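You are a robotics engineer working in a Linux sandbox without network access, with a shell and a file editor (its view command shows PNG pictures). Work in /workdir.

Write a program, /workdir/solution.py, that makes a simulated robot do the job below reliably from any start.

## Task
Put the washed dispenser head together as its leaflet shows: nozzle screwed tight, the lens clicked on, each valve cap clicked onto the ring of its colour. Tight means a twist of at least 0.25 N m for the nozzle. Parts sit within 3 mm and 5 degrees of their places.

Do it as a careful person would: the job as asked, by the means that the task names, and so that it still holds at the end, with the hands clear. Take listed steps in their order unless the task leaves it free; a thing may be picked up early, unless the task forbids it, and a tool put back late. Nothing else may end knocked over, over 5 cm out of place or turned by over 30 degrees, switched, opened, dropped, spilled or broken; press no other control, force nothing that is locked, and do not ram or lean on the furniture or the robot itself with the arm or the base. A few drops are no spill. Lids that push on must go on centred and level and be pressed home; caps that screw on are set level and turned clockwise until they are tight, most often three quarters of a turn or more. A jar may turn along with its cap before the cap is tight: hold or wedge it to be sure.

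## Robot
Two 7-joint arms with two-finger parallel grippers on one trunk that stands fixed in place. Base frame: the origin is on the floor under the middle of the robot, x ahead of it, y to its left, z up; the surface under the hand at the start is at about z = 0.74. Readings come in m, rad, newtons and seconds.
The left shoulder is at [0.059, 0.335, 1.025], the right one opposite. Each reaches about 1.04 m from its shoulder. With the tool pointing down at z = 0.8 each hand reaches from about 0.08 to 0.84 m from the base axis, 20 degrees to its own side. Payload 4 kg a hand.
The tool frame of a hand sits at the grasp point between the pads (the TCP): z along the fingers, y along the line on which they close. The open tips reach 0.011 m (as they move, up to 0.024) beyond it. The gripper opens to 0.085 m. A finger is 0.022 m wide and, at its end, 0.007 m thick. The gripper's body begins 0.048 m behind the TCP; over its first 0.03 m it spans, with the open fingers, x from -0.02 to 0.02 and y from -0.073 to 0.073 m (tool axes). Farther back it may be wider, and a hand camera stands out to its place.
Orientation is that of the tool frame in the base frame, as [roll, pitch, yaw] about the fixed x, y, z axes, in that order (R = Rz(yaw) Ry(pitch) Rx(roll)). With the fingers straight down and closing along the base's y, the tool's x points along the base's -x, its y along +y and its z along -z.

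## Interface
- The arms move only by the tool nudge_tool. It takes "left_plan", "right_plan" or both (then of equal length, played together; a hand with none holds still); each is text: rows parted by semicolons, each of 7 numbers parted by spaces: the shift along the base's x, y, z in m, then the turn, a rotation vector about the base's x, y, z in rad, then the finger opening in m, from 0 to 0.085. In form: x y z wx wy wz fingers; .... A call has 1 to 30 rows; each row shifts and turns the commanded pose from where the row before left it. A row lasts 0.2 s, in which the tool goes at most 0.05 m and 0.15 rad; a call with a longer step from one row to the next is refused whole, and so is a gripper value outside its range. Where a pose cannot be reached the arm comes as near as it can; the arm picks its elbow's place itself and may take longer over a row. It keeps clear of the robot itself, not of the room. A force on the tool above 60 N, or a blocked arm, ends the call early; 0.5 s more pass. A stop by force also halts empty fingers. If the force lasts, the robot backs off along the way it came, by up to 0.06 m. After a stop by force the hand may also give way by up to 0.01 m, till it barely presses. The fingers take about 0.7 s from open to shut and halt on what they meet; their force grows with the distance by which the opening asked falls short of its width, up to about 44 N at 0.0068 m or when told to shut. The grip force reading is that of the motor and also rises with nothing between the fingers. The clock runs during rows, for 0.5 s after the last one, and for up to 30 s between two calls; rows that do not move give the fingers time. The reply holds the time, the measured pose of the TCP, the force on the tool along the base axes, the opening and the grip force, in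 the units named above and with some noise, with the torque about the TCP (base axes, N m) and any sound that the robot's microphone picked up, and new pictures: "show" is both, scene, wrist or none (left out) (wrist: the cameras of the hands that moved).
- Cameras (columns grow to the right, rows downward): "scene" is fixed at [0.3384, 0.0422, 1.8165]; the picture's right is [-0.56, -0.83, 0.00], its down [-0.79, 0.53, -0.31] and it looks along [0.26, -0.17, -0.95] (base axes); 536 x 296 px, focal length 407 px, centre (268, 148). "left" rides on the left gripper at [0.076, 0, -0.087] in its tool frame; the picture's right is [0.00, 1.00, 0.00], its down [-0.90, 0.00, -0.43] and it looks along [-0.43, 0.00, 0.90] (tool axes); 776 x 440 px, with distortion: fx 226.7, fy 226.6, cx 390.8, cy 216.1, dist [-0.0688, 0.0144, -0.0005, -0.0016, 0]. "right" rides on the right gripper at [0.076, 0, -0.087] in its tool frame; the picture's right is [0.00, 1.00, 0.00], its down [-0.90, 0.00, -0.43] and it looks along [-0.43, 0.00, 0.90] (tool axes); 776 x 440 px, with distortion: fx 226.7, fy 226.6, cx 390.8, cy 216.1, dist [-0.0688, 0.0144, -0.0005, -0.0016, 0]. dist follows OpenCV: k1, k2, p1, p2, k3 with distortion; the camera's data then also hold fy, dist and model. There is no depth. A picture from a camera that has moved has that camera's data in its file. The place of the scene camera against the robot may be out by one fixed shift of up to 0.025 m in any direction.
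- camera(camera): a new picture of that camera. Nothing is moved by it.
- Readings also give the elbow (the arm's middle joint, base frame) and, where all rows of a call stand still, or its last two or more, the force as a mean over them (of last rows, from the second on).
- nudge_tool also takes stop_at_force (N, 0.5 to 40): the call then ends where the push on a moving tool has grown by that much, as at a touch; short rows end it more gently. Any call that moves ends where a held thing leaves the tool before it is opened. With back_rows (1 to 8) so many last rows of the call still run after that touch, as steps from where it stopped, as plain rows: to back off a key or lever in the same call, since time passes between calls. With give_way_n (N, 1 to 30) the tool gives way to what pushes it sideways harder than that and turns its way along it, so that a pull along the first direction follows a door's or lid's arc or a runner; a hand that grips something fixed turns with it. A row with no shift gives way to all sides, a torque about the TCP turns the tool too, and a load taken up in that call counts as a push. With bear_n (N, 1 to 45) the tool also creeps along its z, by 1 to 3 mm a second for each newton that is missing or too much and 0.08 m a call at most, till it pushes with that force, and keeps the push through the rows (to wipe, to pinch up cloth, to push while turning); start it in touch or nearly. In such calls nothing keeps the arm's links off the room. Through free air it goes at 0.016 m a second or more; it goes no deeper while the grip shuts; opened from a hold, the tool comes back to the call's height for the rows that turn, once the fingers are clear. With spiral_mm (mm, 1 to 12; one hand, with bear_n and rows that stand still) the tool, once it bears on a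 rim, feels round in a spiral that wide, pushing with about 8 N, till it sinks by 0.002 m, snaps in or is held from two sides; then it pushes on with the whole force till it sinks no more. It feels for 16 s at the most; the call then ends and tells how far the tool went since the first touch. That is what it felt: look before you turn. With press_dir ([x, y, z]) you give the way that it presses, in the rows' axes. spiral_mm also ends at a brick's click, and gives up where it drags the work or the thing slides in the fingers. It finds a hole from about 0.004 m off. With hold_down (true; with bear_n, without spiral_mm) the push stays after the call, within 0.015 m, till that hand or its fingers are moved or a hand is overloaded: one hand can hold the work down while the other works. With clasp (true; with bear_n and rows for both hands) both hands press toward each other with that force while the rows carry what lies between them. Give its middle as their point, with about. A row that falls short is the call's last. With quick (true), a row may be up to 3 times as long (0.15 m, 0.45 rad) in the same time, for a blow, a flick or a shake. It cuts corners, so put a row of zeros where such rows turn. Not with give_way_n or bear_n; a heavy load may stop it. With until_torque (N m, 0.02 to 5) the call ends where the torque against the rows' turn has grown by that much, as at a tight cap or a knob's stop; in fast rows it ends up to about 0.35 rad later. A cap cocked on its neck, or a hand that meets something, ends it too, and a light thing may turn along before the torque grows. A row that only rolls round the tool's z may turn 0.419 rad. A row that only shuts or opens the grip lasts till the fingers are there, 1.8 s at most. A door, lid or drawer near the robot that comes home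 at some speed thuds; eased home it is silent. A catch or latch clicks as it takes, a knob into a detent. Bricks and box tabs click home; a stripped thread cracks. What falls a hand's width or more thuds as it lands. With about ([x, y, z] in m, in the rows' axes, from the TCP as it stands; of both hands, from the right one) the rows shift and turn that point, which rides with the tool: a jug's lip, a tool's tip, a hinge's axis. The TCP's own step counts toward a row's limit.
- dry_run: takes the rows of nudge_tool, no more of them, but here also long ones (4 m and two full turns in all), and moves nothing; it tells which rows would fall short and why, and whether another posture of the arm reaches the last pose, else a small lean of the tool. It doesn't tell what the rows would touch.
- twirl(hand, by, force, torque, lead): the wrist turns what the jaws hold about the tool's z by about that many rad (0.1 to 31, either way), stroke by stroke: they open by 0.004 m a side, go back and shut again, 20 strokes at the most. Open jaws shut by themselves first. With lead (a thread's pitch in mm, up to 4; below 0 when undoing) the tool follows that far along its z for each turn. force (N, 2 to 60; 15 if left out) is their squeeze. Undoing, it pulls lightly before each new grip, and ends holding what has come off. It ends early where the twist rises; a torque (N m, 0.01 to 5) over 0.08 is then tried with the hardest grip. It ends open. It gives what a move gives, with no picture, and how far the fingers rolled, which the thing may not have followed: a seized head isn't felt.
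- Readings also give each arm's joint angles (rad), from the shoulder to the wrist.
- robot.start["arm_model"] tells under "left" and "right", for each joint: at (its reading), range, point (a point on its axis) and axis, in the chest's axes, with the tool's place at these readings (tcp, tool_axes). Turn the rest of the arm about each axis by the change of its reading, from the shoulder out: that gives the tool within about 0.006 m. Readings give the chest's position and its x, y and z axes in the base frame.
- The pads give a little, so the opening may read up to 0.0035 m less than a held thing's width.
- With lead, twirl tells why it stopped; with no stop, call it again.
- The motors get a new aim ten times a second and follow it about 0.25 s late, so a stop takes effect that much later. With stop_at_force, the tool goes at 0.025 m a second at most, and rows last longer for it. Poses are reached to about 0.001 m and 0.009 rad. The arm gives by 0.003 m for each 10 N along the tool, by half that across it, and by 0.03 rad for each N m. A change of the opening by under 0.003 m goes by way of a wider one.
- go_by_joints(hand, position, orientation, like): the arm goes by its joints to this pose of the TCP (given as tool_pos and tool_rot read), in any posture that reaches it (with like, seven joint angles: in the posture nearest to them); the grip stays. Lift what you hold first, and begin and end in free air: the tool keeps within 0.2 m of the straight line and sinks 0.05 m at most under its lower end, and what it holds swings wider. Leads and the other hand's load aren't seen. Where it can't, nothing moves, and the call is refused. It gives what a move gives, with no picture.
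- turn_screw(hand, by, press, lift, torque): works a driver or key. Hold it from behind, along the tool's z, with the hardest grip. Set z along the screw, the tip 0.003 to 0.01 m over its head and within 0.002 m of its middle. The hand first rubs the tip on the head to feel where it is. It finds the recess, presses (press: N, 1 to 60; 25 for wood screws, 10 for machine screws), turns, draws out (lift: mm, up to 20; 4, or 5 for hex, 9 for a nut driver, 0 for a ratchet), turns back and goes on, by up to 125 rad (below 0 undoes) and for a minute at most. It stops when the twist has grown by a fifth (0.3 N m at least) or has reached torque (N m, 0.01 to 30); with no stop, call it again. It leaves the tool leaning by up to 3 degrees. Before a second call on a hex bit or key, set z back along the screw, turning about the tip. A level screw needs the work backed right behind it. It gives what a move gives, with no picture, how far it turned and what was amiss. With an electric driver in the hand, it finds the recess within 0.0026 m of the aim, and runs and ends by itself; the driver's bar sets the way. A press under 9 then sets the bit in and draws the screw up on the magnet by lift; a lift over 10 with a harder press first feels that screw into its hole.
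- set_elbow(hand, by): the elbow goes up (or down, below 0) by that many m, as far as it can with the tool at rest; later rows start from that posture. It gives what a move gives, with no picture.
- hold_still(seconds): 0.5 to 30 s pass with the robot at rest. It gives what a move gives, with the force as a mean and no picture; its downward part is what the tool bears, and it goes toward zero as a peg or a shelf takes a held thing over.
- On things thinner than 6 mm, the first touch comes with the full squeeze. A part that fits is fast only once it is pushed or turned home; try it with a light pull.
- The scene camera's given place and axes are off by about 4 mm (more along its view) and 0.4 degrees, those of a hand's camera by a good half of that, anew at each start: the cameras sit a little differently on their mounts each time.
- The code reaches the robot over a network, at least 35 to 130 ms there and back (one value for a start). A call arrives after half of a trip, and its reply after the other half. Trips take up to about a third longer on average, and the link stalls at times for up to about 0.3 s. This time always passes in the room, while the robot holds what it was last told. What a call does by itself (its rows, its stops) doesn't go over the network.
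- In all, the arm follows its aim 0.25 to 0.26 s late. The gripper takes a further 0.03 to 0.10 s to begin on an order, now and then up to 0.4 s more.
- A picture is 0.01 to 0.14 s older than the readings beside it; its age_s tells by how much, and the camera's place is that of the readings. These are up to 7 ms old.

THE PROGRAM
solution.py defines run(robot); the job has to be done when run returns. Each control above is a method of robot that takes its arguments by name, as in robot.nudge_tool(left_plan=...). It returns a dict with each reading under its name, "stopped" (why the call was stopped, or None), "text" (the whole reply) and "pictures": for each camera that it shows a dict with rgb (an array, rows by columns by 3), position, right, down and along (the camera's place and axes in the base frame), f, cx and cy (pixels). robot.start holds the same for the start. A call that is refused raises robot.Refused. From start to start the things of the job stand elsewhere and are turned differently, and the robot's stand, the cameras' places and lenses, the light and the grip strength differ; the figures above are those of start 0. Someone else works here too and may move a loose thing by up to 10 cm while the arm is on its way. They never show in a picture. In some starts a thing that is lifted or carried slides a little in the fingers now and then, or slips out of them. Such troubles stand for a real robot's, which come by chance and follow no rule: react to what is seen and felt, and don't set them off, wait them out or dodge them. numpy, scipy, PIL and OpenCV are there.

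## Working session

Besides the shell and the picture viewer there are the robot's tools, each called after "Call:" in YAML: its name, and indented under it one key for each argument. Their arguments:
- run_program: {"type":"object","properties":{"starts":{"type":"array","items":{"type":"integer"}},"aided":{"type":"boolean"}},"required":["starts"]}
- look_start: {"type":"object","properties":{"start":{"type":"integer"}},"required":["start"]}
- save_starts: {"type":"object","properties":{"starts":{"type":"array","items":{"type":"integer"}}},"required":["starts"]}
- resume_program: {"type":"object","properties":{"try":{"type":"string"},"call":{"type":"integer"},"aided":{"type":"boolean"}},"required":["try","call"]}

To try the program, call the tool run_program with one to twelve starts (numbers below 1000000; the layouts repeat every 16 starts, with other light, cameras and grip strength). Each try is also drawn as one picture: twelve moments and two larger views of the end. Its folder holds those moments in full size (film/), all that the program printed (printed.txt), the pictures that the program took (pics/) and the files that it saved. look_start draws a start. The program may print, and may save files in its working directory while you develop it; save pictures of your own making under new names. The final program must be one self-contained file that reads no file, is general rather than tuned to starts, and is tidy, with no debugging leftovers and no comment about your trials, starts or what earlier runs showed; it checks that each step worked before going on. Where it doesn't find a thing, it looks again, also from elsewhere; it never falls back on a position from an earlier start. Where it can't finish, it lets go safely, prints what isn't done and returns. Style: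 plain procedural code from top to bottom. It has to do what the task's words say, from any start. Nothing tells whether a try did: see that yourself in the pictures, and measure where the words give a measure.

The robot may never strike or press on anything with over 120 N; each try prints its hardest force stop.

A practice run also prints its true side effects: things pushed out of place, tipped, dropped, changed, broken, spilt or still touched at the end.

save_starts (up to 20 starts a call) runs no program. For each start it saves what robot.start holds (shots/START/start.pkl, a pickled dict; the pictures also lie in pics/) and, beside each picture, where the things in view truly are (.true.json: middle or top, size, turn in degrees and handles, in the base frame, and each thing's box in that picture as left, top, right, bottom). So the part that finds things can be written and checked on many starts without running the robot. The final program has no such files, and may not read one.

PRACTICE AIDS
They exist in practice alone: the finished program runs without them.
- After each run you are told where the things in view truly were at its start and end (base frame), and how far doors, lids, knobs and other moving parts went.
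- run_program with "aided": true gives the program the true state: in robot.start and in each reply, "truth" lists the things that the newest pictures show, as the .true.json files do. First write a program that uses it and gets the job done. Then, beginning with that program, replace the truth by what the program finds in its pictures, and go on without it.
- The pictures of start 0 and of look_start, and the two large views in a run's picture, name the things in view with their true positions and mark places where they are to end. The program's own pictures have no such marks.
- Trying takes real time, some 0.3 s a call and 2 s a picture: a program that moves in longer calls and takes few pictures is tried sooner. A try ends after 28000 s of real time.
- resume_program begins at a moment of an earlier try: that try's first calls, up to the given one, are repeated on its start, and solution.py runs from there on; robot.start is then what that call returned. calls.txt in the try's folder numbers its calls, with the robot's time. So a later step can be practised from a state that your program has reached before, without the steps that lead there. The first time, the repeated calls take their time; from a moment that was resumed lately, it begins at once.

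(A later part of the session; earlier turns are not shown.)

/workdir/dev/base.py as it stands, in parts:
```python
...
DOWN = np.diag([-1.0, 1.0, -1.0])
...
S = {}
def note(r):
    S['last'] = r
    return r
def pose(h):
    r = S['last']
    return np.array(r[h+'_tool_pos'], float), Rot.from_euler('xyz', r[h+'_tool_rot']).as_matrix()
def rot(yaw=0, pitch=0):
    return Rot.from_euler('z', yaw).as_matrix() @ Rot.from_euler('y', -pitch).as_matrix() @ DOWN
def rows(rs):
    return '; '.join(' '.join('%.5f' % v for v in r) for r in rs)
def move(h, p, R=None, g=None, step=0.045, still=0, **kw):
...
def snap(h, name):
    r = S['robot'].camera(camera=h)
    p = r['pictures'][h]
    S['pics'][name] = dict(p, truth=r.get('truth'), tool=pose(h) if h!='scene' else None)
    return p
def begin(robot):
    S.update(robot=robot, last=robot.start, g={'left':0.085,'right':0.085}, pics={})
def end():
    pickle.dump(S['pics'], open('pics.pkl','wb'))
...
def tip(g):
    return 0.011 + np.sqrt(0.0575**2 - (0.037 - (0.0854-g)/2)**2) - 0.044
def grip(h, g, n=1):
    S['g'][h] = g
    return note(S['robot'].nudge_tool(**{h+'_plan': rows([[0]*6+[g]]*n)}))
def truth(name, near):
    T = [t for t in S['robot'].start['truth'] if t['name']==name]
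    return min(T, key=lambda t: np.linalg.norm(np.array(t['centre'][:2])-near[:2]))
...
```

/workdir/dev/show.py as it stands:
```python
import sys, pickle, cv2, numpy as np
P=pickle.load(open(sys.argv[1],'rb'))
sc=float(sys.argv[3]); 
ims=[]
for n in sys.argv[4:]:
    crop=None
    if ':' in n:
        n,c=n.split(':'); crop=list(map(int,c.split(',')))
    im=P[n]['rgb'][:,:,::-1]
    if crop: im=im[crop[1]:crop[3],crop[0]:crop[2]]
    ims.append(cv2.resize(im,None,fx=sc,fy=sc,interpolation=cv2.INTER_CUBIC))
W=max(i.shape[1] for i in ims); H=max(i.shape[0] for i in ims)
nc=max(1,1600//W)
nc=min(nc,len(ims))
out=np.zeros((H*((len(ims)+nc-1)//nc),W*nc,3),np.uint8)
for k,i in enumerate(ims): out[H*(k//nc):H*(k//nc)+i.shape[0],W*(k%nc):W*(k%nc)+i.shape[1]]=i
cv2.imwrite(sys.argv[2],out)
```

Call:
run_program:
  starts: [0]
  aided: true

```text
start 0: the program ran to its end; ended at 173 s after 138 calls; force stops 0; side effects: none; picture: runs/004_start0/film.png
truly, at the start (base frame, m): valve sleeve middle [0.776, 0.214, 0.76], turned 22.0 degrees; valve piston middle [0.453, 0.018, 0.764], turned 163.0 degrees; valve sleeve middle [0.442, -0.093, 0.76], turned 19.0 degrees; valve piston middle [0.721, 0.167, 0.764], turned 95.0 degrees; valve sleeve middle [0.785, 0.303, 0.76], turned 180.0 degrees; valve piston middle [0.71, 0.033, 0.764], turned 120.0 degrees; valve sleeve middle [0.564, 0.105, 0.76], turned -26.0 degrees; valve piston middle [0.56, -0.173, 0.764], turned 115.0 degrees; nozzle gasket middle [0.705, -0.264, 0.752], turned 59.0 degrees; diffuser middle [0.632, -0.183, 0.753], turned -59.0 degrees; yellow valve cap middle [0.415, -0.475, 0.756], turned 26.0 degrees; blue valve cap middle [0.599, -0.398, 0.756], turned -115.0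 degrees; orange valve cap middle [0.585, -0.458, 0.756], turned -90.0 degrees; red valve cap middle [0.584, -0.509, 0.756], turned 106.0 degrees; nozzle middle [0.509, -0.298, 0.772], turned 25.0 degrees; pilot lens middle [0.448, -0.189, 0.751], turned -20.0 degrees
truly, at the end (base frame, m): valve sleeve middle [0.776, 0.214, 0.76], turned 22.0 degrees; valve piston middle [0.452, 0.018, 0.764], turned 163.0 degrees; valve sleeve middle [0.443, -0.093, 0.76], turned 18.0 degrees; valve piston middle [0.721, 0.167, 0.764], turned 95.0 degrees; valve sleeve middle [0.785, 0.303, 0.76], turned 180.0 degrees; valve piston middle [0.71, 0.033, 0.764], turned 120.0 degrees; valve sleeve middle [0.564, 0.105, 0.76], turned -26.0 degrees; valve piston middle [0.56, -0.173, 0.764], turned 115.0 degrees; nozzle gasket middle [0.705, -0.264, 0.752], turned 59.0 degrees; diffuser middle [0.632, -0.183, 0.753], turned -59.0 degrees; yellow valve cap middle [0.414, -0.476, 0.756], turned 26.0 degrees; blue valve cap middle [0.599, -0.398, 0.756], turned -115.0 degrees; orange valve cap middle [0.585, -0.458, 0.756], turned -90.0 degrees; red valve cap middle [0.584, -0.509, 0.756], turned 106.0 degrees; nozzle middle [0.511, -0.298, 0.772], turned 29.0 degrees; pilot lens middle [0.447, -0.189, 0.751], turned -20.0 degrees
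ht t=103.1 p=[0.5747, -0.1844, 0.8973] rot=[-3.138, 0.0, -2.056] F=[-0.3, 0.2, 0.1] T=[-0.01, -0.01, -0.01] gap=0.0502 gf=0.1 stop=None
right t=104.9 p=[0.5748, -0.1845, 0.8974] rot=[-3.138, -0.002, -2.056] F=[-0.2, -0.3, -0.3] T=[0.0, 0.0, 0.0] gap=0.0001 gf=35.2 stop=None
right t=105.8 p=[0.5748, -0.1845, 0.8973] rot=[-3.138, -0.002, -2.056] F=[0.2, -0.8, -0.1] T=[0.01, -0.04, 0.03] gap=0.0001 gf=35.6 stop=None
right t=110.8 p=[0.451, -0.0497, 0.9503] rot=[1.841, 0.004, -3.141] F=[-0.3, -0.6, -0.5] T=[0.03, -0.01, 0.02] gap=0.0001 gf=35.7 stop=None
left t=112.7 p=[0.485, 0.0514, 0.9583] rot=[-2.544, -0.005, 3.14] F=[0.5, 0.0, 0.4] T=[-0.03, -0.01, 0.01] gap=0.0854 gf=0.1 stop=None
right t=120.8 p=[0.5769, -0.143, 0.9124] rot=[3.138, 0.0, -2.042] F=[-0.2, 0.5, -1.1] T=[0.01, -0.03, -0.01] gap=0.0001 gf=35.3 stop=None
yellow valve cap right t=128.2 p=[0.4142, -0.4754, 0.7787] rot=[-3.14, 0.007, -3.138] F=[-0.8, -0.5, 0.2] T=[0.04, -0.01, -0.01] gap=0.0486 gf=0.1 stop=None
right t=129.5 p=[0.4141, -0.4756, 0.7786] rot=[-3.14, 0.007, -3.138] F=[0.6, 0.2, 0.3] T=[0.0, -0.01, -0.04] gap=0.0282 gf=43.8 stop=None
right t=131.1 p=[0.4136, -0.4751, 0.93] rot=[3.136, 0.002, 3.136] F=[-0.3, 0.0, -0.9] T=[-0.03, 0.0, -0.02] gap=0.0282 gf=42.9 stop=None
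right t=136.7 p=[0.4505, -0.0494, 0.9498] rot=[1.838, -0.003, 3.14] F=[-0.2, 0.0, 0.1] T=[0.01, 0.03, 0.01] gap=0.0282 gf=43.8 stop=None
left t=138.6 p=[0.4869, 0.051, 0.9582] rot=[-2.545, 0.004, -3.142] F=[-0.1, 0.4, 0.3] T=[-0.01, 0.01, 0.01] gap=0.0854 gf=0.2 stop=None
right t=147.2 p=[0.4139, -0.4755, 0.7801] rot=[-3.14, -0.002, 3.141] F=[0.2, 0.1, 1.0] T=[-0.02, 0.02, -0.03] gap=0.0282 gf=43.7 stop=None
nozzle right t=152.5 p=[0.508, -0.2991, 0.7809] rot=[3.133, 0.0, -3.14] F=[-0.1, 0.1, 1.1] T=[-0.02, 0.06, 0.01] gap=0.0727 gf=0.0 stop=None
right t=154.3 p=[0.5081, -0.299, 0.7811] rot=[3.134, 0.002, -3.141] F=[-1.3, 0.4, 1.4] T=[0.0, -0.01, -0.03] gap=0.0517 gf=43.1 stop=None
right t=156.0 p=[0.5107, -0.2976, 0.9328] rot=[3.141, 0.0, -3.14] F=[-1.1, 0.2, -0.2] T=[-0.01, 0.0, -0.02] gap=0.0517 gf=43.1 stop=None
right t=160.6 p=[0.4502, -0.0511, 0.9507] rot=[1.836, 0.001, -3.138] F=[0.3, -0.2, -0.9] T=[-0.06, 0.0, 0.01] gap=0.0517 gf=43.0 stop=None
left t=162.5 p=[0.4844, 0.0512, 0.9598] rot=[-2.545, 0.004, 3.14] F=[0.7, 0.7, 0.1] T=[0.04, 0.03, 0.0] gap=0.0854 gf=0.0 stop=None
right t=170.5 p=[0.5101, -0.2985, 0.7822] rot=[-3.142, 0.002, 3.14] F=[-0.4, 0.3, -0.9] T=[-0.01, 0.01, 0.03] gap=0.0516 gf=42.0 stop=None
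```

```bash
cd /workdir; d=$(ls -d runs/* | tail -1); cat $d/printed.txt
```

```text
0 0 err mm [0.1 0.4 0.4] rot err [ 0.0004 -0.002  -0.0006] [0.152, 1.166, -0.935, 0.752, 0.838, 1.485, 2.405] ["right joints allow a turn about the tool's z of: [5.934, -0.698]"]
    again [0.  0.3 0.7] rot err [ 0.0004 -0.002  -0.0006]
0 0 err mm [-0.9 -1.1 -0.7] rot err [0.0016 0.004  0.0004] [0.07, 1.093, -0.935, 1.117, 0.833, 1.295, 2.224] ["right joints allow a turn about the tool's z of: [6.283, -0.873]"]
    again [ 0.5  0.4 -0.1] rot err [-0.0016 -0.002   0.0004]
0 0.5 err mm [ 0.5 -0.5  0.3] rot err [ 0.0014  0.002  -0.0028] [0.265, 0.707, -0.562, 1.822, 1.274, 0.674, 1.457] ["right joints allow a turn about the tool's z of: [6.283, -1.571]"]
    again [-0.3  0.   0.2] rot err [-0.0014 -0.001   0.0028]
0.8 0 err mm [ 0.4  0.1 -1. ] rot err [ 0.0018 -0.0039  0.0036] [0.106, 1.253, -1.299, 0.935, 1.159, 1.548, 2.951] ["right joints allow a turn about the tool's z of: [6.283, 0.0]"]
    again [0.1 0.5 0.1] rot err [-0.0004  0.0068  0.0026]
1.6 0 err mm [ 25.  -31.7  -7.2] rot err [-0.0038  0.0015 -0.6034] [0.136, 1.457, -1.812, 0.934, 1.621, 1.836, 3.061] ['right hand out of reach, approached as far as the arm can: row 2 (row 2: joint 7 at its end (1 is at the shoulder); short by 0.005 m and 0.07 rad)', "right joints allow a turn about the tool's z of: [6.109, 0.0]"]
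    again [ 25.1 -31.8  -7.2] rot err [-0.0038  0.0015 -0.6034]
1.6 0.4 err mm [21.9 58.1  5.3] rot err [-0.386   0.1085 -0.5953] [0.127, 1.482, -1.862, 0.96, 1.665, 1.855, 3.053] ['right hand out of reach, approached as far as the arm can: row 1 (row 1: joint 7 at its end (1 is at the shoulder); short by 0.008 m and 0.105 rad)', "right joints allow a turn about the tool's z of: [6.109, 0.0]"]
    again [21.8 55.5  5.5] rot err [-0.3754  0.1122 -0.5861]
2.4 0 err mm [64.   1.2  2.1] rot err [ 0.0138  0.0112 -1.3953] [0.113, 1.484, -1.868, 0.972, 1.66, 1.85, 3.061] ['right hand out of reach, approached as far as the arm can: row 1 (row 1: joint 7 at its end (1 is at the shoulder); short by 0.007 m and 0.14 rad)', "right joints allow a turn about the tool's z of: [6.109, 0.0]"]
    again [64.   1.2  2. ] rot err [ 0.0138  0.0112 -1.3953]
3.0 0 err mm [78.1 31.1  2. ] rot err [ 0.0108  0.0162 -1.9953] [0.113, 1.484, -1.868, 0.972, 1.66, 1.85, 3.061] ['right hand out of reach, approached as far as the arm can: row 1 (row 1: joint 7 at its end (1 is at the shoulder); short by 0.005 m and 0.14 rad)', "right joints allow a turn about the tool's z of: [6.109, 0.0]"]
    again [78.1 31.1  2. ] rot err [ 0.0108  0.0162 -1.9953]
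1.6 -0.3 err mm [ 24.1  -7.9 -29.4] rot err [ 0.3096 -0.0762 -0.5917] [0.113, 1.484, -1.868, 0.972, 1.66, 1.85, 3.061] ['right hand out of reach, approached as far as the arm can: row 1 (row 1: joint 7 at its end (1 is at the shoulder); short by 0.008 m and 0.14 rad)', "right joints allow a turn about the tool's z of: [6.109, 0.0]"]
    again [ 24.1  -7.9 -29.4] rot err [ 0.3096 -0.0762 -0.5917]
0 -0.3 err mm [-10.4   7.1  -6.3] rot err [ 0.0331 -0.0659  0.2115] [0.394, 1.377, -1.614, 0.047, 1.52, 1.984, 2.889] ['right hand out of reach, approached as far as the arm can: row 7 (row 7: joint 4 at its end (1 is at the shoulder); short by 0.006 m and 0.087 rad)', "right joints allow a turn about the tool's z of: [5.934, -0.175]"]
    again [-10.9   6.2  -6.4] rot err [ 0.0316 -0.0673  0.1938]
-0.5 0 err mm [-0.   0.2  1.4] rot err [ 0.0056  0.0027 -0.0016] [-0.024, 1.325, -1.496, 0.979, 1.319, 1.646, 1.686] ["right joints allow a turn about the tool's z of: [4.887, -1.396]"]
    again [-0.2  0.3 -0.5] rot err [-0.     -0.0034  0.0014]
{'stopped': None, 'text': 'right hand would fall short: row 1, 2, 3 (row 1: joint 4 at its end (1 is at the shoulder); short by 0.097 m and 0.0 rad; no clear posture reaches the last pose from here; it does with the tool turned by [0.367, -0.367, 0.0] rad about the base axes)', 'right hand would fall short': 'row 1, 2, 3 (row 1: joint 4 at its end (1 is at the shoulder); short by 0.097 m and 0.0 rad; no clear posture reaches the last pose from here; it does with the tool turned by [0.367, -0.367, 0.0] rad about the base axes)', 'truth': [{'name': 'valve sleeve', 'centre': [0.776, 0.214, 0.76], 'size': [0.02, 0.02, 0.04], 'yaw': 22.0, 'tilt': 0, 'foot_top_z': [0.74, 0.78]}, {'name': 'valve piston', 'centre': [0.453, 0.018, 0.764], 'size': [0.017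, 0.017, 0.048], 'yaw': 163.0, 'tilt': 0, 'foot_top_z': [0.74, 0.788]}, {'name': 'valve sleeve', 'centre': [0.442, -0.093, 0.76], 'size': [0.02, 0.02, 0.04], 'yaw': 19.0, 'tilt': 0, 'foot_top_z': [0.74, 0.78]}, {'name': 'valve piston', 'centre': [0.721, 0.167, 0.764], 'size': [0.017, 0.017, 0.048], 'yaw': 95.0, 'tilt': 0, 'foot_top_z': [0.74, 0.788]}, {'name': 'valve sleeve', 'centre': [0.785, 0.303, 0.76], 'size': [0.02, 0.02, 0.04], 'yaw': 180.0, 'tilt': 0, 'foot_top_z': [0.74, 0.78]}, {'name': 'valve piston', 'centre': [0.71, 0.033, 0.764], 'size': [0.017, 0.017, 0.048], 'yaw': 120.0, 'tilt': 0, 'foot_top_z': [0.74, 0.788]}, {'name': 'valve sleeve', 'centre': [0.564, 0.105, 0.76], 'size': [0.02, 0.02, 0.04], 'yaw': -26.0, 'tilt': 0, 'foot_top_z': [0.74, 0.78]}, {'name': 'valve piston', 'centre': [0.56, -0.173, 0.764], 'size': [0.017, 0.017, 0.048], 'yaw': 115.0, 'tilt': 0, 'foot_top_z': [0.74, 0.788]}, {'name': 'nozzle gasket', 'centre': [0.705, -0.264, 0.752], 'size': [0.052, 0.052, 0.005], 'yaw': 59.0, 'tilt': 0, 'foot_top_z': [0.75, 0.755]}, {'name': 'diffuser', 'centre': [0.632, -0.183, 0.753], 'size': [0.03, 0.03, 0.027], 'yaw': -59.0, 'tilt': 0, 'foot_top_z': [0.74, 0.767]}, {'name': 'yellow valve cap', 'centre': [0.415, -0.475, 0.756], 'size': [0.028, 0.028, 0.032], 'yaw': 26.0, 'tilt': 0, 'foot_top_z': [0.74, 0.772]}, {'name': 'blue valve cap', 'centre': [0.599, -0.398, 0.756], 'size': [0.028, 0.028, 0.032], 'yaw': -115.0, 'tilt': 0, 'foot_top_z': [0.74, 0.772]}, {'name': 'orange valve cap', 'centre': [0.585, -0.458, 0.756], 'size': [0.028, 0.028, 0.032], 'yaw': -90.0, 'tilt': 0, 'foot_top_z': [0.74, 0.772]}, {'name': 'red valve cap', 'centre': [0.584, -0.509, 0.756], 'size': [0.028, 0.028, 0.032], 'yaw': 106.0, 'tilt': 0, 'foot_top_z': [0.74, 0.772]}, {'name':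 'nozzle', 'centre': [0.509, -0.298, 0.772], 'size': [0.052, 0.052, 0.064], 'yaw': 25.0, 'tilt': 0, 'foot_top_z': [0.74, 0.804]}, {'name': 'pilot lens', 'centre': [0.448, -0.189, 0.751], 'size': [0.018, 0.018, 0.022], 'yaw': -20.0, 'tilt': 0, 'foot_top_z': [0.74, 0.762]}], 'pictures': {}}
valve sleeve right t=37.1 p=[0.4415, -0.094, 0.7889] rot=[-3.142, -0.002, 3.14] F=[0.2, 0.1, -0.6] T=[0.03, 0.02, 0.0] gap=0.0398 gf=0.0 stop=None
right t=38.5 p=[0.4417, -0.094, 0.7894] rot=[3.14, 0.0, -3.135] F=[0.9, 0.2, 0.7] T=[-0.02, -0.05, 0.01] gap=0.0197 gf=43.8 stop=None
right t=40.2 p=[0.4422, -0.0925, 0.9295] rot=[3.138, 0.0, 3.14] F=[-0.1, 0.6, 0.1] T=[0.0, 0.02, -0.03] gap=0.0197 gf=43.9 stop=None
right t=44.0 p=[0.4501, -0.0505, 0.9496] rot=[1.847, 0.006, 3.142] F=[-0.1, -0.4, -0.6] T=[0.01, -0.01, 0.02] gap=0.0197 gf=44.0 stop=None
left t=46.6 p=[0.4871, 0.0512, 0.9579] rot=[-2.541, 0.002, 3.142] F=[0.1, 0.0, 0.5] T=[0.01, 0.03, -0.03] gap=0.0854 gf=0.1 stop=None
right t=53.5 p=[0.4427, -0.0936, 0.7896] rot=[-3.141, 0.002, -3.14] F=[-0.2, -0.3, -0.6] T=[0.01, 0.03, 0.0] gap=0.0197 gf=43.6 stop=None
valve piston right t=58.7 p=[0.4527, 0.0171, 0.803] rot=[3.138, 0.002, -3.14] F=[0.4, -0.5, -0.5] T=[-0.02, -0.05, 0.0] gap=0.0376 gf=0.0 stop=None
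right t=60.1 p=[0.4527, 0.0172, 0.8034] rot=[3.138, 0.002, -3.14] F=[0.0, 0.4, -0.4] T=[-0.01, -0.01, -0.02] gap=0.0166 gf=43.2 stop=None
right t=61.4 p=[0.4519, 0.0182, 0.9306] rot=[3.141, -0.002, -3.138] F=[0.3, 0.3, -0.7] T=[-0.03, 0.04, 0.02] gap=0.0166 gf=44.1 stop=None
right t=65.2 p=[0.45, -0.0506, 0.95] rot=[1.841, 0.005, 3.14] F=[-0.5, 0.1, -0.5] T=[-0.01, 0.02, -0.01] gap=0.0166 gf=44.3 stop=None
left t=67.0 p=[0.486, 0.0491, 0.9582] rot=[-2.545, -0.002, 3.138] F=[0.1, -0.1, 0.0] T=[0.01, 0.02, 0.0] gap=0.0854 gf=0.0 stop=None
right t=74.0 p=[0.4524, 0.0171, 0.8035] rot=[3.14, -0.003, -3.14] F=[0.0, 0.4, -0.9] T=[0.01, 0.03, 0.02] gap=0.0166 gf=43.8 stop=None
pilot lens right t=79.8 p=[0.4486, -0.1877, 0.7695] rot=[-3.136, 0.002, -3.14] F=[0.6, -0.2, 0.7] T=[0.04, 0.05, -0.01] gap=0.0371 gf=0.1 stop=None
right t=81.4 p=[0.4485, -0.1877, 0.7695] rot=[-3.136, 0.003, -3.138] F=[-0.1, 0.4, -0.2] T=[0.0, -0.02, 0.03] gap=0.0172 gf=43.8 stop=None
right t=83.0 p=[0.4478, -0.1898, 0.9306] rot=[3.14, -0.002, 3.138] F=[0.5, -0.1, 0.0] T=[-0.02, -0.01, 0.02] gap=0.0172 gf=43.9 stop=None
right t=87.3 p=[0.4492, -0.0501, 0.9498] rot=[1.834, 0.009, -3.141] F=[0.0, -0.4, -0.1] T=[-0.01, -0.02, 0.0] gap=0.0172 gf=44.4 stop=None
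left t=89.3 p=[0.4862, 0.0499, 0.9583] rot=[-2.541, -0.003, -3.14] F=[0.6, 0.0, 1.3] T=[-0.03, 0.0, -0.01] gap=0.0854 gf=0.1 stop=None
right t=96.9 p=[0.4481, -0.1893, 0.7699] rot=[3.14, -0.003, 3.14] F=[-0.1, -0.3, 0.7] T=[-0.02, -0.02, -0.02] gap=0.0172 gf=43.1 stop=None
diffuser right t=103.1 p=[0.5747, -0.1844, 0.8973] rot=[-3.138, 0.0, -2.056] F=[-0.3, 0.2, 0.1] T=[-0.01, -0.01, -0.01] gap=0.0502 gf=0.1 stop=None
right t=104.9 p=[0.5748, -0.1845, 0.8974] rot=[-3.138, -0.002, -2.056] F=[-0.2, -0.3, -0.3] T=[0.0, 0.0, 0.0] gap=0.0001 gf=35.2 stop=None
right t=105.8 p=[0.5748, -0.1845, 0.8973] rot=[-3.138, -0.002, -2.056] F=[0.2, -0.8, -0.1] T=[0.01, -0.04, 0.03] gap=0.0001 gf=35.6 stop=None
right t=110.8 p=[0.451, -0.0497, 0.9503] rot=[1.841, 0.004, -3.141] F=[-0.3, -0.6, -0.5] T=[0.03, -0.01, 0.02] gap=0.0001 gf=35.7 stop=None
left t=112.7 p=[0.485, 0.0514, 0.9583] rot=[-2.544, -0.005, 3.14] F=[0.5, 0.0, 0.4] T=[-0.03, -0.01, 0.01] gap=0.0854 gf=0.1 stop=None
right t=120.8 p=[0.5769, -0.143, 0.9124] rot=[3.138, 0.0, -2.042] F=[-0.2, 0.5, -1.1] T=[0.01, -0.03, -0.01] gap=0.0001 gf=35.3 stop=None
yellow valve cap right t=128.2 p=[0.4142, -0.4754, 0.7787] rot=[-3.14, 0.007, -3.138] F=[-0.8, -0.5, 0.2] T=[0.04, -0.01, -0.01] gap=0.0486 gf=0.1 stop=None
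right t=129.5 p=[0.4141, -0.4756, 0.7786] rot=[-3.14, 0.007, -3.138] F=[0.6, 0.2, 0.3] T=[0.0, -0.01, -0.04] gap=0.0282 gf=43.8 stop=None
right t=131.1 p=[0.4136, -0.4751, 0.93] rot=[3.136, 0.002, 3.136] F=[-0.3, 0.0, -0.9] T=[-0.03, 0.0, -0.02] gap=0.0282 gf=42.9 stop=None
right t=136.7 p=[0.4505, -0.0494, 0.9498] rot=[1.838, -0.003, 3.14] F=[-0.2, 0.0, 0.1] T=[0.01, 0.03, 0.01] gap=0.0282 gf=43.8 stop=None
left t=138.6 p=[0.4869, 0.051, 0.9582] rot=[-2.545, 0.004, -3.142] F=[-0.1, 0.4, 0.3] T=[-0.01, 0.01, 0.01] gap=0.0854 gf=0.2 stop=None
right t=147.2 p=[0.4139, -0.4755, 0.7801] rot=[-3.14, -0.002, 3.141] F=[0.2, 0.1, 1.0] T=[-0.02, 0.02, -0.03] gap=0.0282 gf=43.7 stop=None
nozzle right t=152.5 p=[0.508, -0.2991, 0.7809] rot=[3.133, 0.0, -3.14] F=[-0.1, 0.1, 1.1] T=[-0.02, 0.06, 0.01] gap=0.0727 gf=0.0 stop=None
right t=154.3 p=[0.5081, -0.299, 0.7811] rot=[3.134, 0.002, -3.141] F=[-1.3, 0.4, 1.4] T=[0.0, -0.01, -0.03] gap=0.0517 gf=43.1 stop=None
right t=156.0 p=[0.5107, -0.2976, 0.9328] rot=[3.141, 0.0, -3.14] F=[-1.1, 0.2, -0.2] T=[-0.01, 0.0, -0.02] gap=0.0517 gf=43.1 stop=None
right t=160.6 p=[0.4502, -0.0511, 0.9507] rot=[1.836, 0.001, -3.138] F=[0.3, -0.2, -0.9] T=[-0.06, 0.0, 0.01] gap=0.0517 gf=43.0 stop=None
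left t=162.5 p=[0.4844, 0.0512, 0.9598] rot=[-2.545, 0.004, 3.14] F=[0.7, 0.7, 0.1] T=[0.04, 0.03, 0.0] gap=0.0854 gf=0.0 stop=None
right t=170.5 p=[0.5101, -0.2985, 0.7822] rot=[-3.142, 0.002, 3.14] F=[-0.4, 0.3, -0.9] T=[-0.01, 0.01, 0.03] gap=0.0516 gf=42.0 stop=None
```

```bash
cd /workdir; c=240,100,540,330; python3 dev/show.py runs/004_start0/pics.pkl v/a.png 1.75 "valve sleeve_under:$c" "valve piston_under:$c" "pilot lens_under:$c" "yellow valve cap_under:$c" "nozzle_under:$c" "valve sleeve_pre:290,180,490,340"; c=290,170,490,350;  python3 dev/show.py runs/004_start0/pics.pkl v/b.png 2 "valve sleeve_grip:$c" "valve piston_grip:$c" "pilot lens_grip:$c" "yellow valve cap_grip:$c" "valve sleeve_held:$c" "valve piston_held:$c" "pilot lens_held:$c" "yellow valve cap_held:$c" "nozzle_grip:$c" "nozzle_held:$c"
```

```text
(no output)
```

View /workdir/v/a.png

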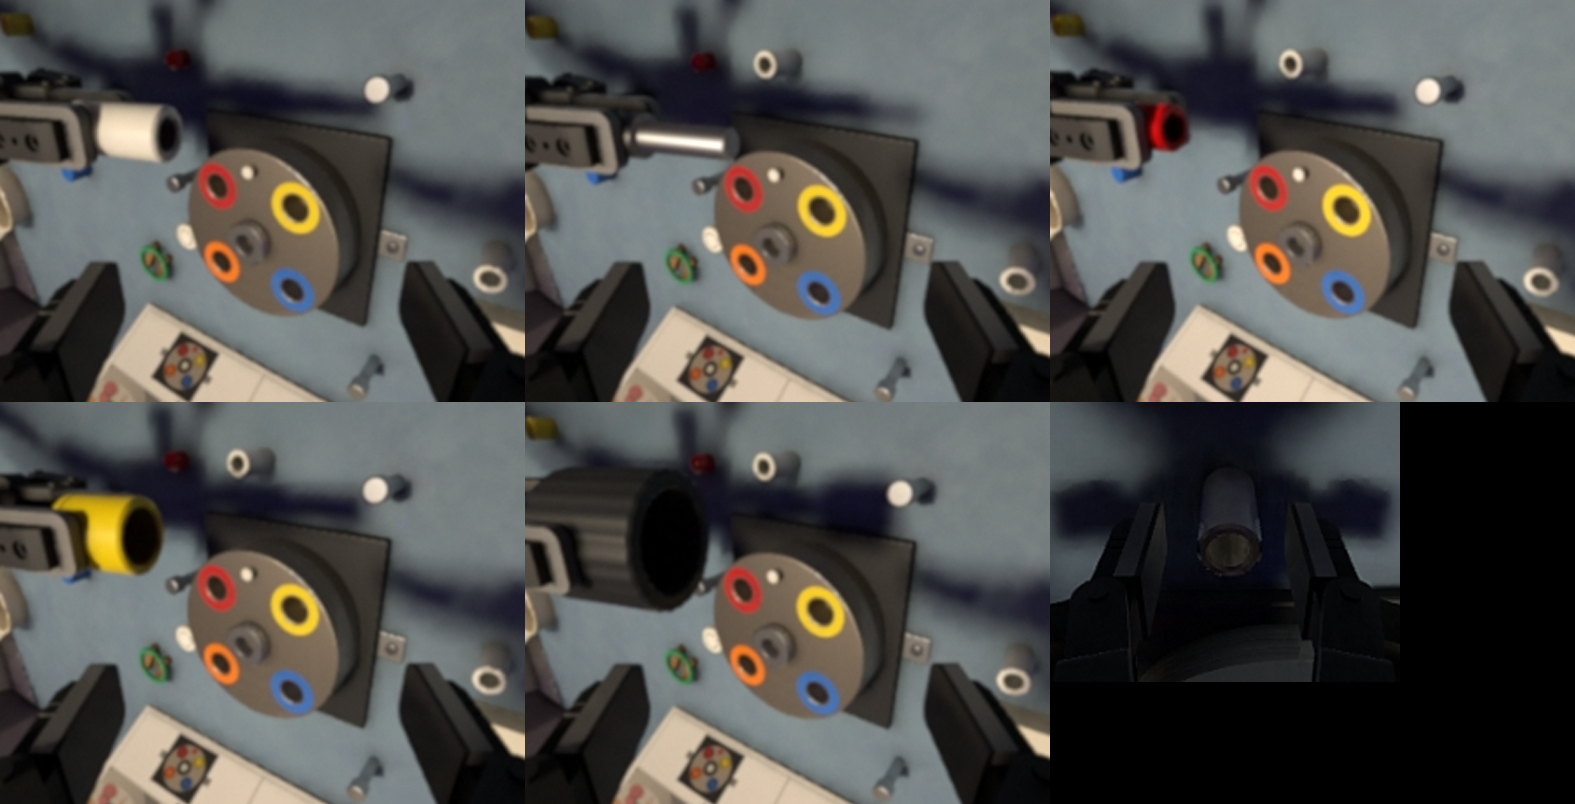

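View /workdir/v/b.png

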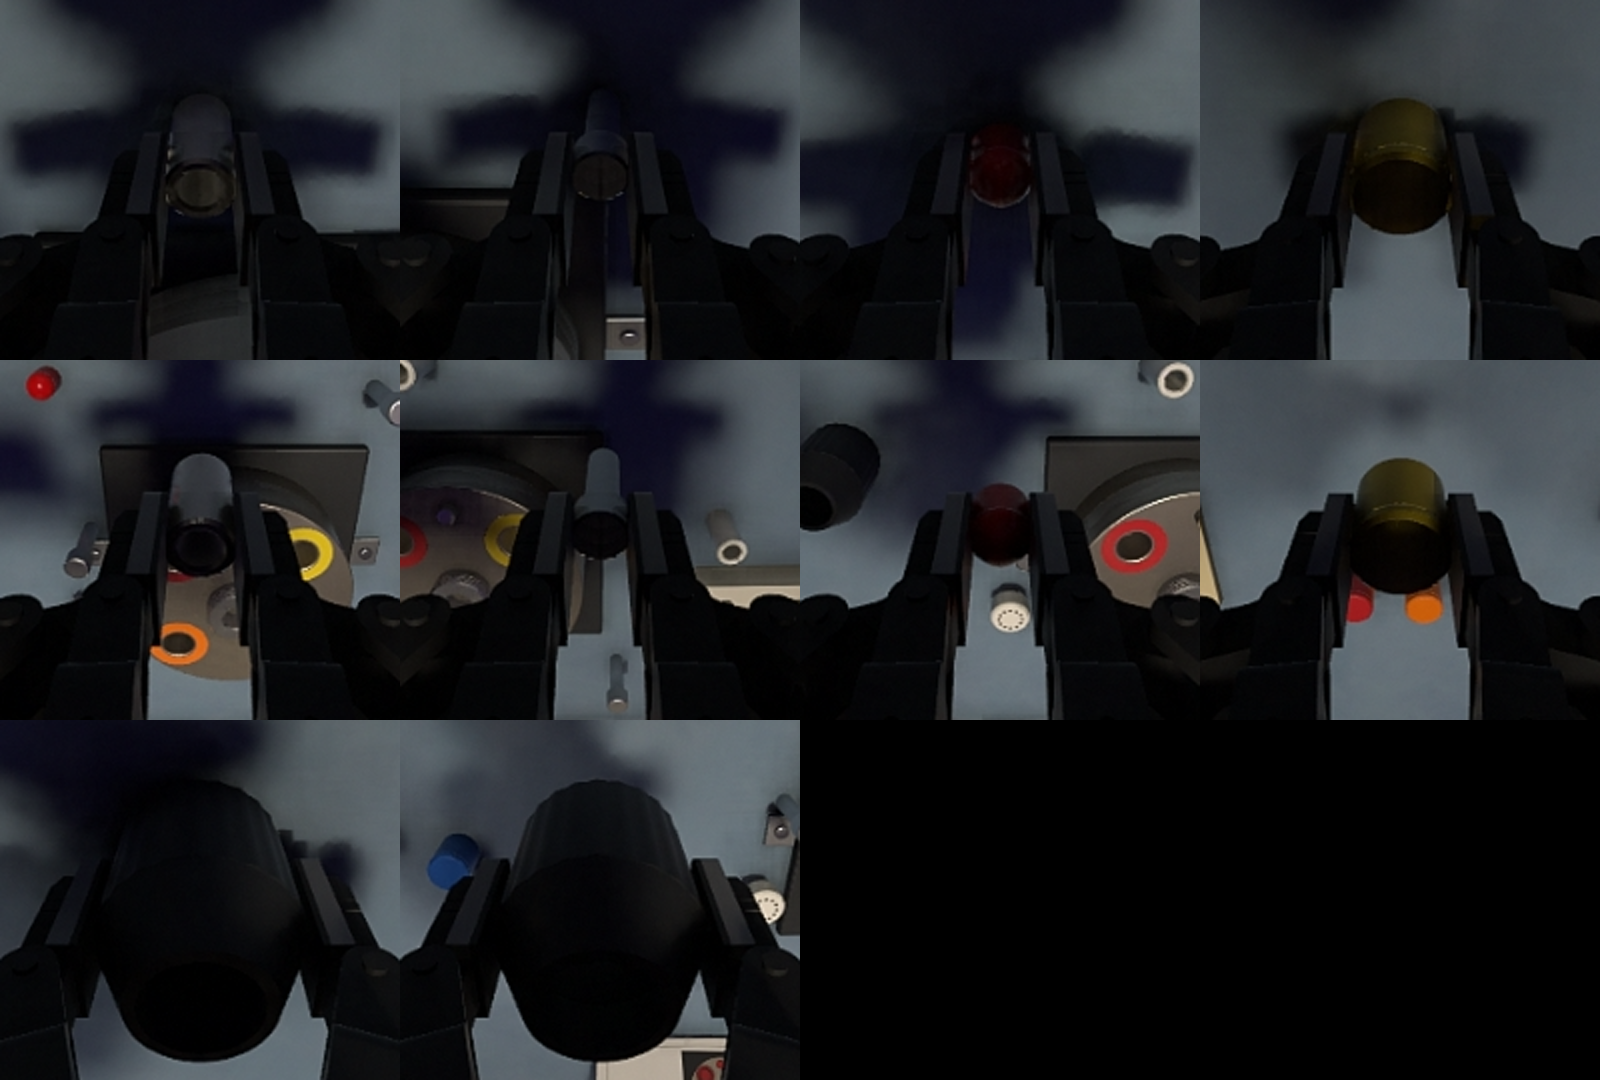

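```bash
cd /workdir; cat > dev/geo.py <<'EOF'
import numpy as np, cv2, pickle
from scipy.optimize import least_squares
from scipy.spatial.transform import Rotation as Rot
from scipy.ndimage import map_coordinates, gaussian_filter1d
def axes(p): return np.array([p['right'],p['down'],p['along']],float)
def project(p, X, corr=None):
    Y = (np.asarray(X,float)-p['position'])@axes(p).T
    if corr is not None:
        Y = (Y-corr[:3])@Rot.from_rotvec(corr[3:6]).as_matrix()
    x,y = Y[...,0]/Y[...,2], Y[...,1]/Y[...,2]
    k1,k2,p1,p2,k3 = p.get('dist',np.zeros(5))
    r2=x*x+y*y; s=1+r2*(k1+r2*(k2+r2*k3))
    xd=x*s+2*p1*x*y+p2*(r2+2*x*x); yd=y*s+p1*(r2+2*y*y)+2*p2*x*y
    fs = 1 if corr is None or len(corr)<7 else 1+corr[6]
    cx,cy = (0,0) if corr is None or len(corr)<9 else corr[7:9]
    return np.stack([fs*p['f']*xd+p['cx']+cx, fs*p.get('fy',p['f'])*yd+p['cy']+cy],-1)
def rectify(p, c, z, half, res, corr=None):
    g=np.arange(-half,half+1e-9,res)
    X=np.stack([c[0]-g[:,None]+0*g[None,:], c[1]-g[None,:]+0*g[:,None], z+0*g[:,None]*g[None,:]],-1)
    uv=project(p,X,corr).astype(np.float32)
    return cv2.remap(p['rgb'],uv[...,0],uv[...,1],cv2.INTER_CUBIC)
def circle(c,r,n=48):
    a=np.arange(n)*2*np.pi/n
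    return np.array(c)+r*np.stack([np.cos(a),np.sin(a),0*a],-1)
EOF
cat > dev/t1.py <<'EOF'
from geo import *
P=pickle.load(open('../runs/004_start0/pics.pkl','rb'))
ims=[rectify(P['head%d'%k],[0.595,-0.066],0.79,0.1,0.0005) for k in [0,1,2,3,4,5,9,10]]
cv2.imwrite('../v/a.png',np.vstack([np.hstack(ims[:4]),np.hstack(ims[4:])])[:,:,::-1])
p=P['head0']; print(p['tool'][1].T@(p['position']-p['tool'][0]), (axes(p)@p['tool'][1]).round(4))
p=P['head2']; print(p['tool'][1].T@(p['position']-p['tool'][0]), (axes(p)@p['tool'][1]).round(4))
p=P['head5']; print(p['tool'][1].T@(p['position']-p['tool'][0]), (axes(p)@p['tool'][1]).round(4)); print(p['position'],p['right'],p['age_s'])
EOF
cd dev; python3 t1.py
```

```text
[ 0.07502512 -0.00020894 -0.08745032] [[ 1.000e-04  1.000e+00  3.000e-04]
 [-9.025e-01  2.000e-04 -4.308e-01]
 [-4.308e-01 -2.000e-04  9.025e-01]]
[ 7.47489004e-02 -5.28798197e-05 -8.71073997e-02] [[-1.500e-03  1.000e+00  1.500e-03]
 [-9.024e-01 -7.000e-04 -4.309e-01]
 [-4.309e-01 -2.000e-03  9.024e-01]]
[ 0.07566858 -0.00095922 -0.08717933] [[-6.000e-04  1.000e+00  7.000e-04]
 [-9.026e-01 -2.000e-04 -4.304e-01]
 [-4.305e-01 -9.000e-04  9.026e-01]]
[ 0.5775 -0.0924  0.9411] [-0.8437  0.5368  0.0079] 0.14
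```

View /workdir/v/a.png

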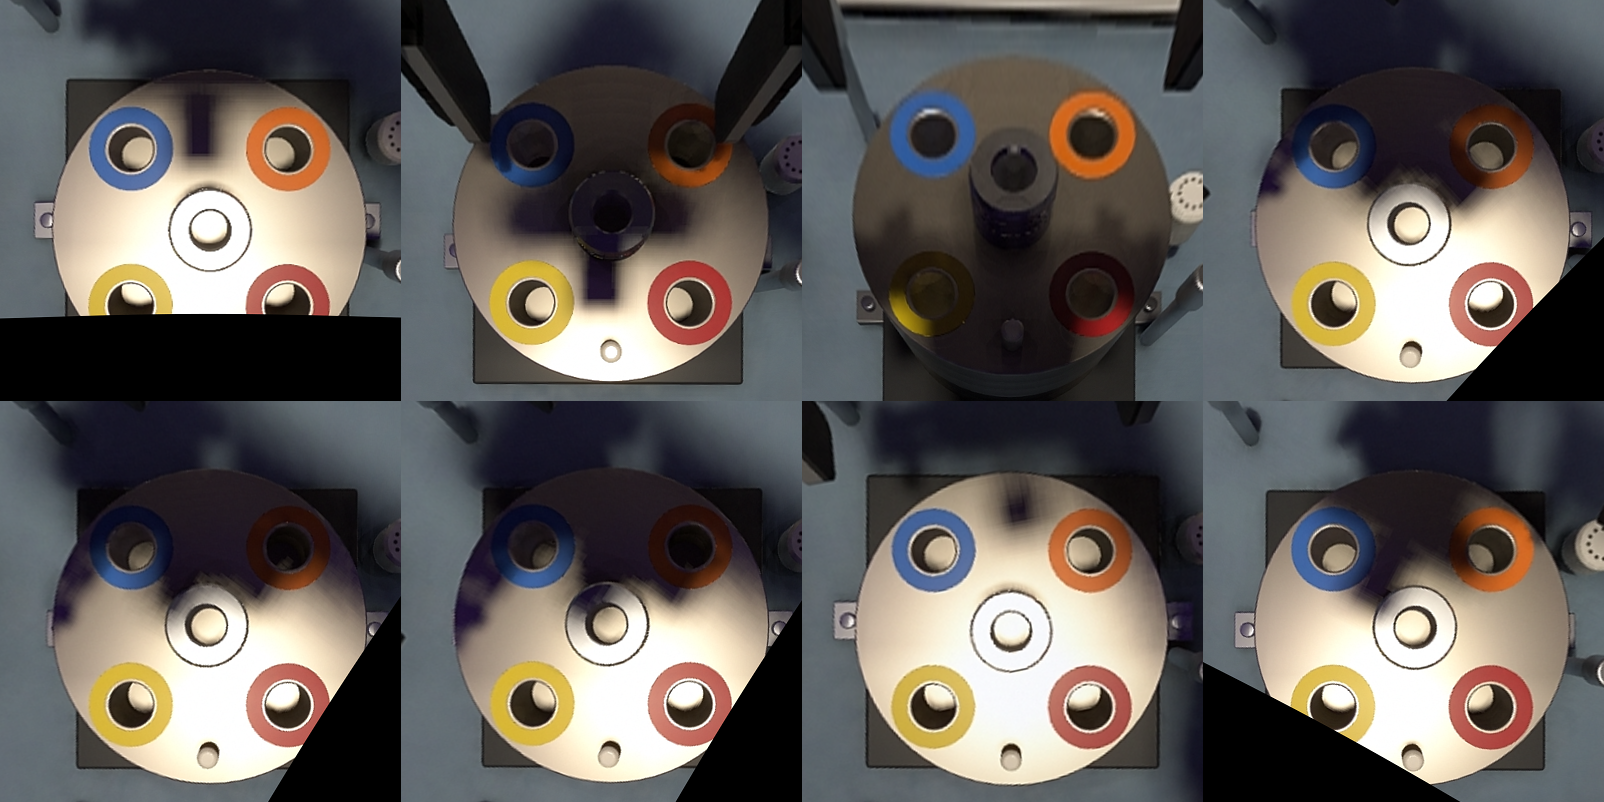

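```bash
cd /workdir/dev; cat >> geo.py <<'EOF'
def sample(im, uv):
    uv=uv.astype(np.float32)
    return cv2.remap(im, uv[...,0], uv[...,1], cv2.INTER_CUBIC, borderMode=cv2.BORDER_CONSTANT, borderValue=(np.nan,)*4)
def edges(p, c, r, w, corr=None, n=48, im=None):
    """strongest colour step along the radius near a circle; returns pixels, angle idx, strength"""
    if im is None: im=np.sqrt(p['rgb'].astype(np.float32))
    a=np.arange(n)*2*np.pi/n; d=np.stack([np.cos(a),np.sin(a),0*a],-1)
    s=np.arange(-w,w+1e-9,0.0001)
    uv=project(p,np.array(c)+(r+s)[None,:,None]*d[:,None,:],corr)
    v=sample(im,uv)
    if v.ndim==2: v=v[...,None]
    g=np.linalg.norm(gaussian_filter1d(v,3,axis=1,order=1),axis=2)
    ok=np.isfinite(g).all(1); g=np.nan_to_num(g)
    k=g.argmax(1); ok&=(k>1)&(k<len(s)-2)
    return uv[np.arange(n),k][ok], d[ok], g.max(1)[ok]
def resid(p,c,r,uv,d,corr=None):
    X=np.array(c)+r*d; t=np.stack([-d[:,1],d[:,0],d[:,2]],-1)
    a=project(p,X,corr); T=project(p,X+1e-4*t,corr)-a; T/=np.linalg.norm(T,axis=1)[:,None]
    return (uv-a)[:,0]*T[:,1]-(uv-a)[:,1]*T[:,0]
EOF
cat > t2.py <<'EOF'
from geo import *
np.set_printoptions(precision=4,suppress=True,linewidth=150)
P=pickle.load(open('../runs/004_start0/pics.pkl','rb'))
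V=[P['head%d'%k] for k in [0,1,2,3,4,5,9,10]]
x=np.array([0.5815,-0.071,0.794,0,0.0545,0.0202,0.0765]+[0]*9,float)
def circ(x):
    C=[([x[0]+x[4]*np.cos(x[3]+np.pi/4+k*np.pi/2),x[1]+x[4]*np.sin(x[3]+np.pi/4+k*np.pi/2),x[2]],x[5]) for k in range(4)]
    return C+[([x[0],x[1],x[2]],x[6])]
for free in [6,9]:
  for w in [0.004,0.003,0.002,0.0015,0.0015]:
    E=[[edges(p,c,r,w,x[7:],n=48 if r<0.05 else 96) for c,r in circ(x)] for p in V]
    def f(y):
        pr=y[7:]/np.array([.002,.002,.002,.005,.005,.005]+([1e-6,1e-4,1e-4] if free==6 else [.02,3,3]))
        return np.concatenate([resid(p,c,r,e[0],e[1],y[7:]) for p,Ep in zip(V,E) for (c,r),e in zip(circ(y),Ep)]+[pr])
    s=least_squares(f,x,loss='cauchy',f_scale=0.3,x_scale=[.001]*7+[.001]*7+[1,1]); x=s.x
  print(x[:7]*1000,x[7:]*1000,np.median(abs(s.fun)))
  for p,Ep in zip(V,E): print([round(float(np.median(abs(resid(p,c,r,e[0],e[1],x[7:])))),2) for (c,r),e in zip(circ(x),Ep)])
  if free==6: pickle.dump(x,open('x0.pkl','wb'))
x=pickle.load(open('x0.pkl','rb'))
def fit(c,r,w,name,VV=V):
    y=np.array(list(c)+[r])
    for ww in [w,w*0.7,0.0008,0.0008]:
        E=[edges(p,y[:3],y[3],ww,x[7:]) for p in VV]
        s=least_squares(lambda y:np.concatenate([resid(p,y[:3],y[3],e[0],e[1],x[7:]) for p,e in zip(VV,E)]),y,loss='cauchy',f_scale=0.3,x_scale=.001); y=s.x
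    print(name,(y-[x[0],x[1],x[2],0])*1000,np.median(abs(s.fun)))
for c,r in circ(x)[:4]: fit(c,0.0115,0.0015,'hole')
fit([x[0],x[1],x[2]+0.016],0.018,0.002,'boss'); fit([x[0],x[1],x[2]+0.016],0.009,0.002,'bossin')
fit([x[0]-0.059,x[1],x[2]+0.01],0.0045,0.002,'post')
EOF
python3 t2.py
```

```text
[582.7704 -70.054  795.5321   1.3522  53.9636  20.3978  76.1621] [ 0.1655  1.6344 -0.4249  2.0243  2.9273 -3.3183 -0.     -0.      0.    ] 0.23548652155928135
[0.14, 0.2, 0.01, 0.15, 0.17]
[0.29, 0.19, 0.18, 0.4, 0.4]
[0.15, 0.18, 0.2, 0.11, 0.31]
[0.15, 0.19, 0.19, 0.18, 0.35]
[0.26, 0.27, 0.35, 0.29, 0.26]
[0.66, 0.79, 0.8, 0.62, 0.78]
[0.12, 0.13, 0.13, 0.12, 0.14]
[0.19, 0.21, 0.41, 0.28, 0.24]
[582.7704 -70.0512 795.5782   1.3505  53.9736  20.3992  76.1949] [  0.1597   1.7123  -0.311    1.8742   2.7634  -3.2388  -1.4232 -55.5907  98.4288] 0.24733768586497584
[0.15, 0.2, 0.15, 0.14, 0.18]
[0.26, 0.17, 0.21, 0.37, 0.44]
[0.13, 0.19, 0.2, 0.13, 0.34]
[0.15, 0.18, 0.18, 0.17, 0.32]
[0.25, 0.25, 0.38, 0.25, 0.27]
[0.66, 0.76, 0.87, 0.65, 0.79]
[0.12, 0.14, 0.13, 0.12, 0.14]
[0.22, 0.22, 0.48, 0.28, 0.26]
hole [37.8223 38.0614  0.1971 11.095 ] 0.2619641221043246
hole [-38.3975  38.1743  -0.9786  11.2954] 0.1806150674727157
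hole [-38.1153 -37.9414   0.2667  11.2352] 0.26482973593520287
hole [ 38.2216 -38.3609  -0.4708  10.8843] 0.2051121175612765
boss [ 0.0005  0.0433 14.112  17.5345] 0.20133552527930004
bossin [ 0.029   0.0321 14.1113  9.4522] 0.19209178096271606
post [-60.9424  -0.028    7.8458   4.9828] 0.2648677395296797
```

```bash
cd /workdir; cat >> dev/base.py <<'EOF'
def exact(h, p, R, tol=0.0003, **kw):
    for i in range(4):
        r = move(h, p, R, **kw)
        if np.linalg.norm((pose(h)[0]-p)) < tol*1.5: break
    return r
def extra(r):
    keep = [l for l in r['text'].split('\n') if not l.startswith(('left_','right_','chest','t:')) and 'joints allow' not in l]
    return ' | '.join(keep)
def sh(h, tag='', ref=(0,0,0)):
    r = S['last']
    print('%s p=%s F=%s Tz=%.2f gap=%.1f %s' % (tag, ((np.array(r[h+'_tool_pos'])-ref)*1000).round(1), r[h+'_contact_force'], r[h+'_wrist_torque'][2], r[h+'_finger_gap']*1000, extra(r)))
def call(h, rs, **kw):
    return note(S['robot'].nudge_tool(**{h+'_plan': rows([list(r)+[S['g'][h]] for r in rs])}, **kw))
def tr(name, C):
    S['robot'].camera(camera='scene')
    T=[t for t in S['robot'].camera(camera='right')['truth'] if t['name']==name]
    for t in T:
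        if np.linalg.norm(np.array(t['centre'][:2])-C[:2])<0.08: print('   true',name,((np.array(t['centre'])-C)*1000).round(1),t['foot_top_z'],t['tilt'],t['yaw'])
EOF
cat dev/base.py > solution.py; cat >> solution.py <<'EOF'
def run(robot):
    begin(robot)
    h='right'
    move('left', [0.40, 0.40, 1.05], rot())
    C = np.array([0.5828,-0.0700,0.7955])
    def pick(name,near,w,zt,yaw,op=0.016):
        t = truth(name,near); x,y,_ = t['centre']
        z = zt + tip(w)
        move(h,[x,y,0.93],rot(yaw),g=w+op)
        exact(h,np.array([x,y,z+0.012]),rot(yaw))
        exact(h,np.array([x,y,z]),rot(yaw))
        grip(h,0.0); sh(h,name+' gripped',[x,y,z])
        up = pose(h)[0][2]-t['foot_top_z'][0]
        move(h,[x,y,0.93+up-0.03],rot(yaw))
        return up
    def put(name,xy,z0,up,yaw,depth,w,force=6,step=0.002):
        ref=np.array([xy[0],xy[1],C[2]+up])
        move(h,[xy[0],xy[1],0.93+up-0.03],rot(yaw))
        exact(h,np.array([xy[0],xy[1],z0+up+0.004]),rot(yaw)); sh(h,' above',ref)
        for i in range(int(depth/step)+3):
            r=call(h,[[0,0,-step,0,0,0]]); sh(h,'  ',ref)
            if r[h+'_contact_force'][2]>force: break
        return ref
    def leave(name,w,op=0.01):
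        grip(h,w+op); p,R=pose(h); move(h,[p[0],p[1],0.95],R)
        move(h,[C[0]-0.05,C[1],0.92],rot(),g=0.085,still=1); snap(h,name); tr(name,C)
    up=pick('nozzle gasket',[0,0],0.052,0.7485,np.radians(59-90))
    put('nozzle gasket',C,C[2]+0.015,up,0,0.016,0.052,step=0.003); leave('nozzle gasket',0.052)
    up=pick('diffuser',[0,0],0.03,0.757,-1.57)
    put('diffuser',C,C[2]+0.015,up,0,0.02,0.03,step=0.003); leave('diffuser',0.03)
    up=pick('nozzle',[0,0],0.052,0.758,0)
    ref=put('nozzle',C,C[2]+0.03,up,0,0.03,0.052,step=0.003)
    for i in range(10):
        r=call(h,[[0,0,0,0,0,-0.15]]*3,bear_n=5,until_torque=0.3); sh(h,'turn %.2f'%Rot.from_matrix(pose(h)[1]@DOWN).as_euler('xyz')[2],ref)
        if r['stopped']: break
    leave('nozzle',0.052)
    a=np.radians(135); xy=C[:2]+0.054*np.array([np.cos(a),np.sin(a)]); yaw=a-np.pi
    up=pick('valve sleeve',[0.44,-0.09],0.02,0.771,0)
    put('valve sleeve',xy,C[2],up,yaw,0.04,0.02,step=0.004); leave('valve sleeve',0.02)
    end()
EOF
```

```text
(no output)
```

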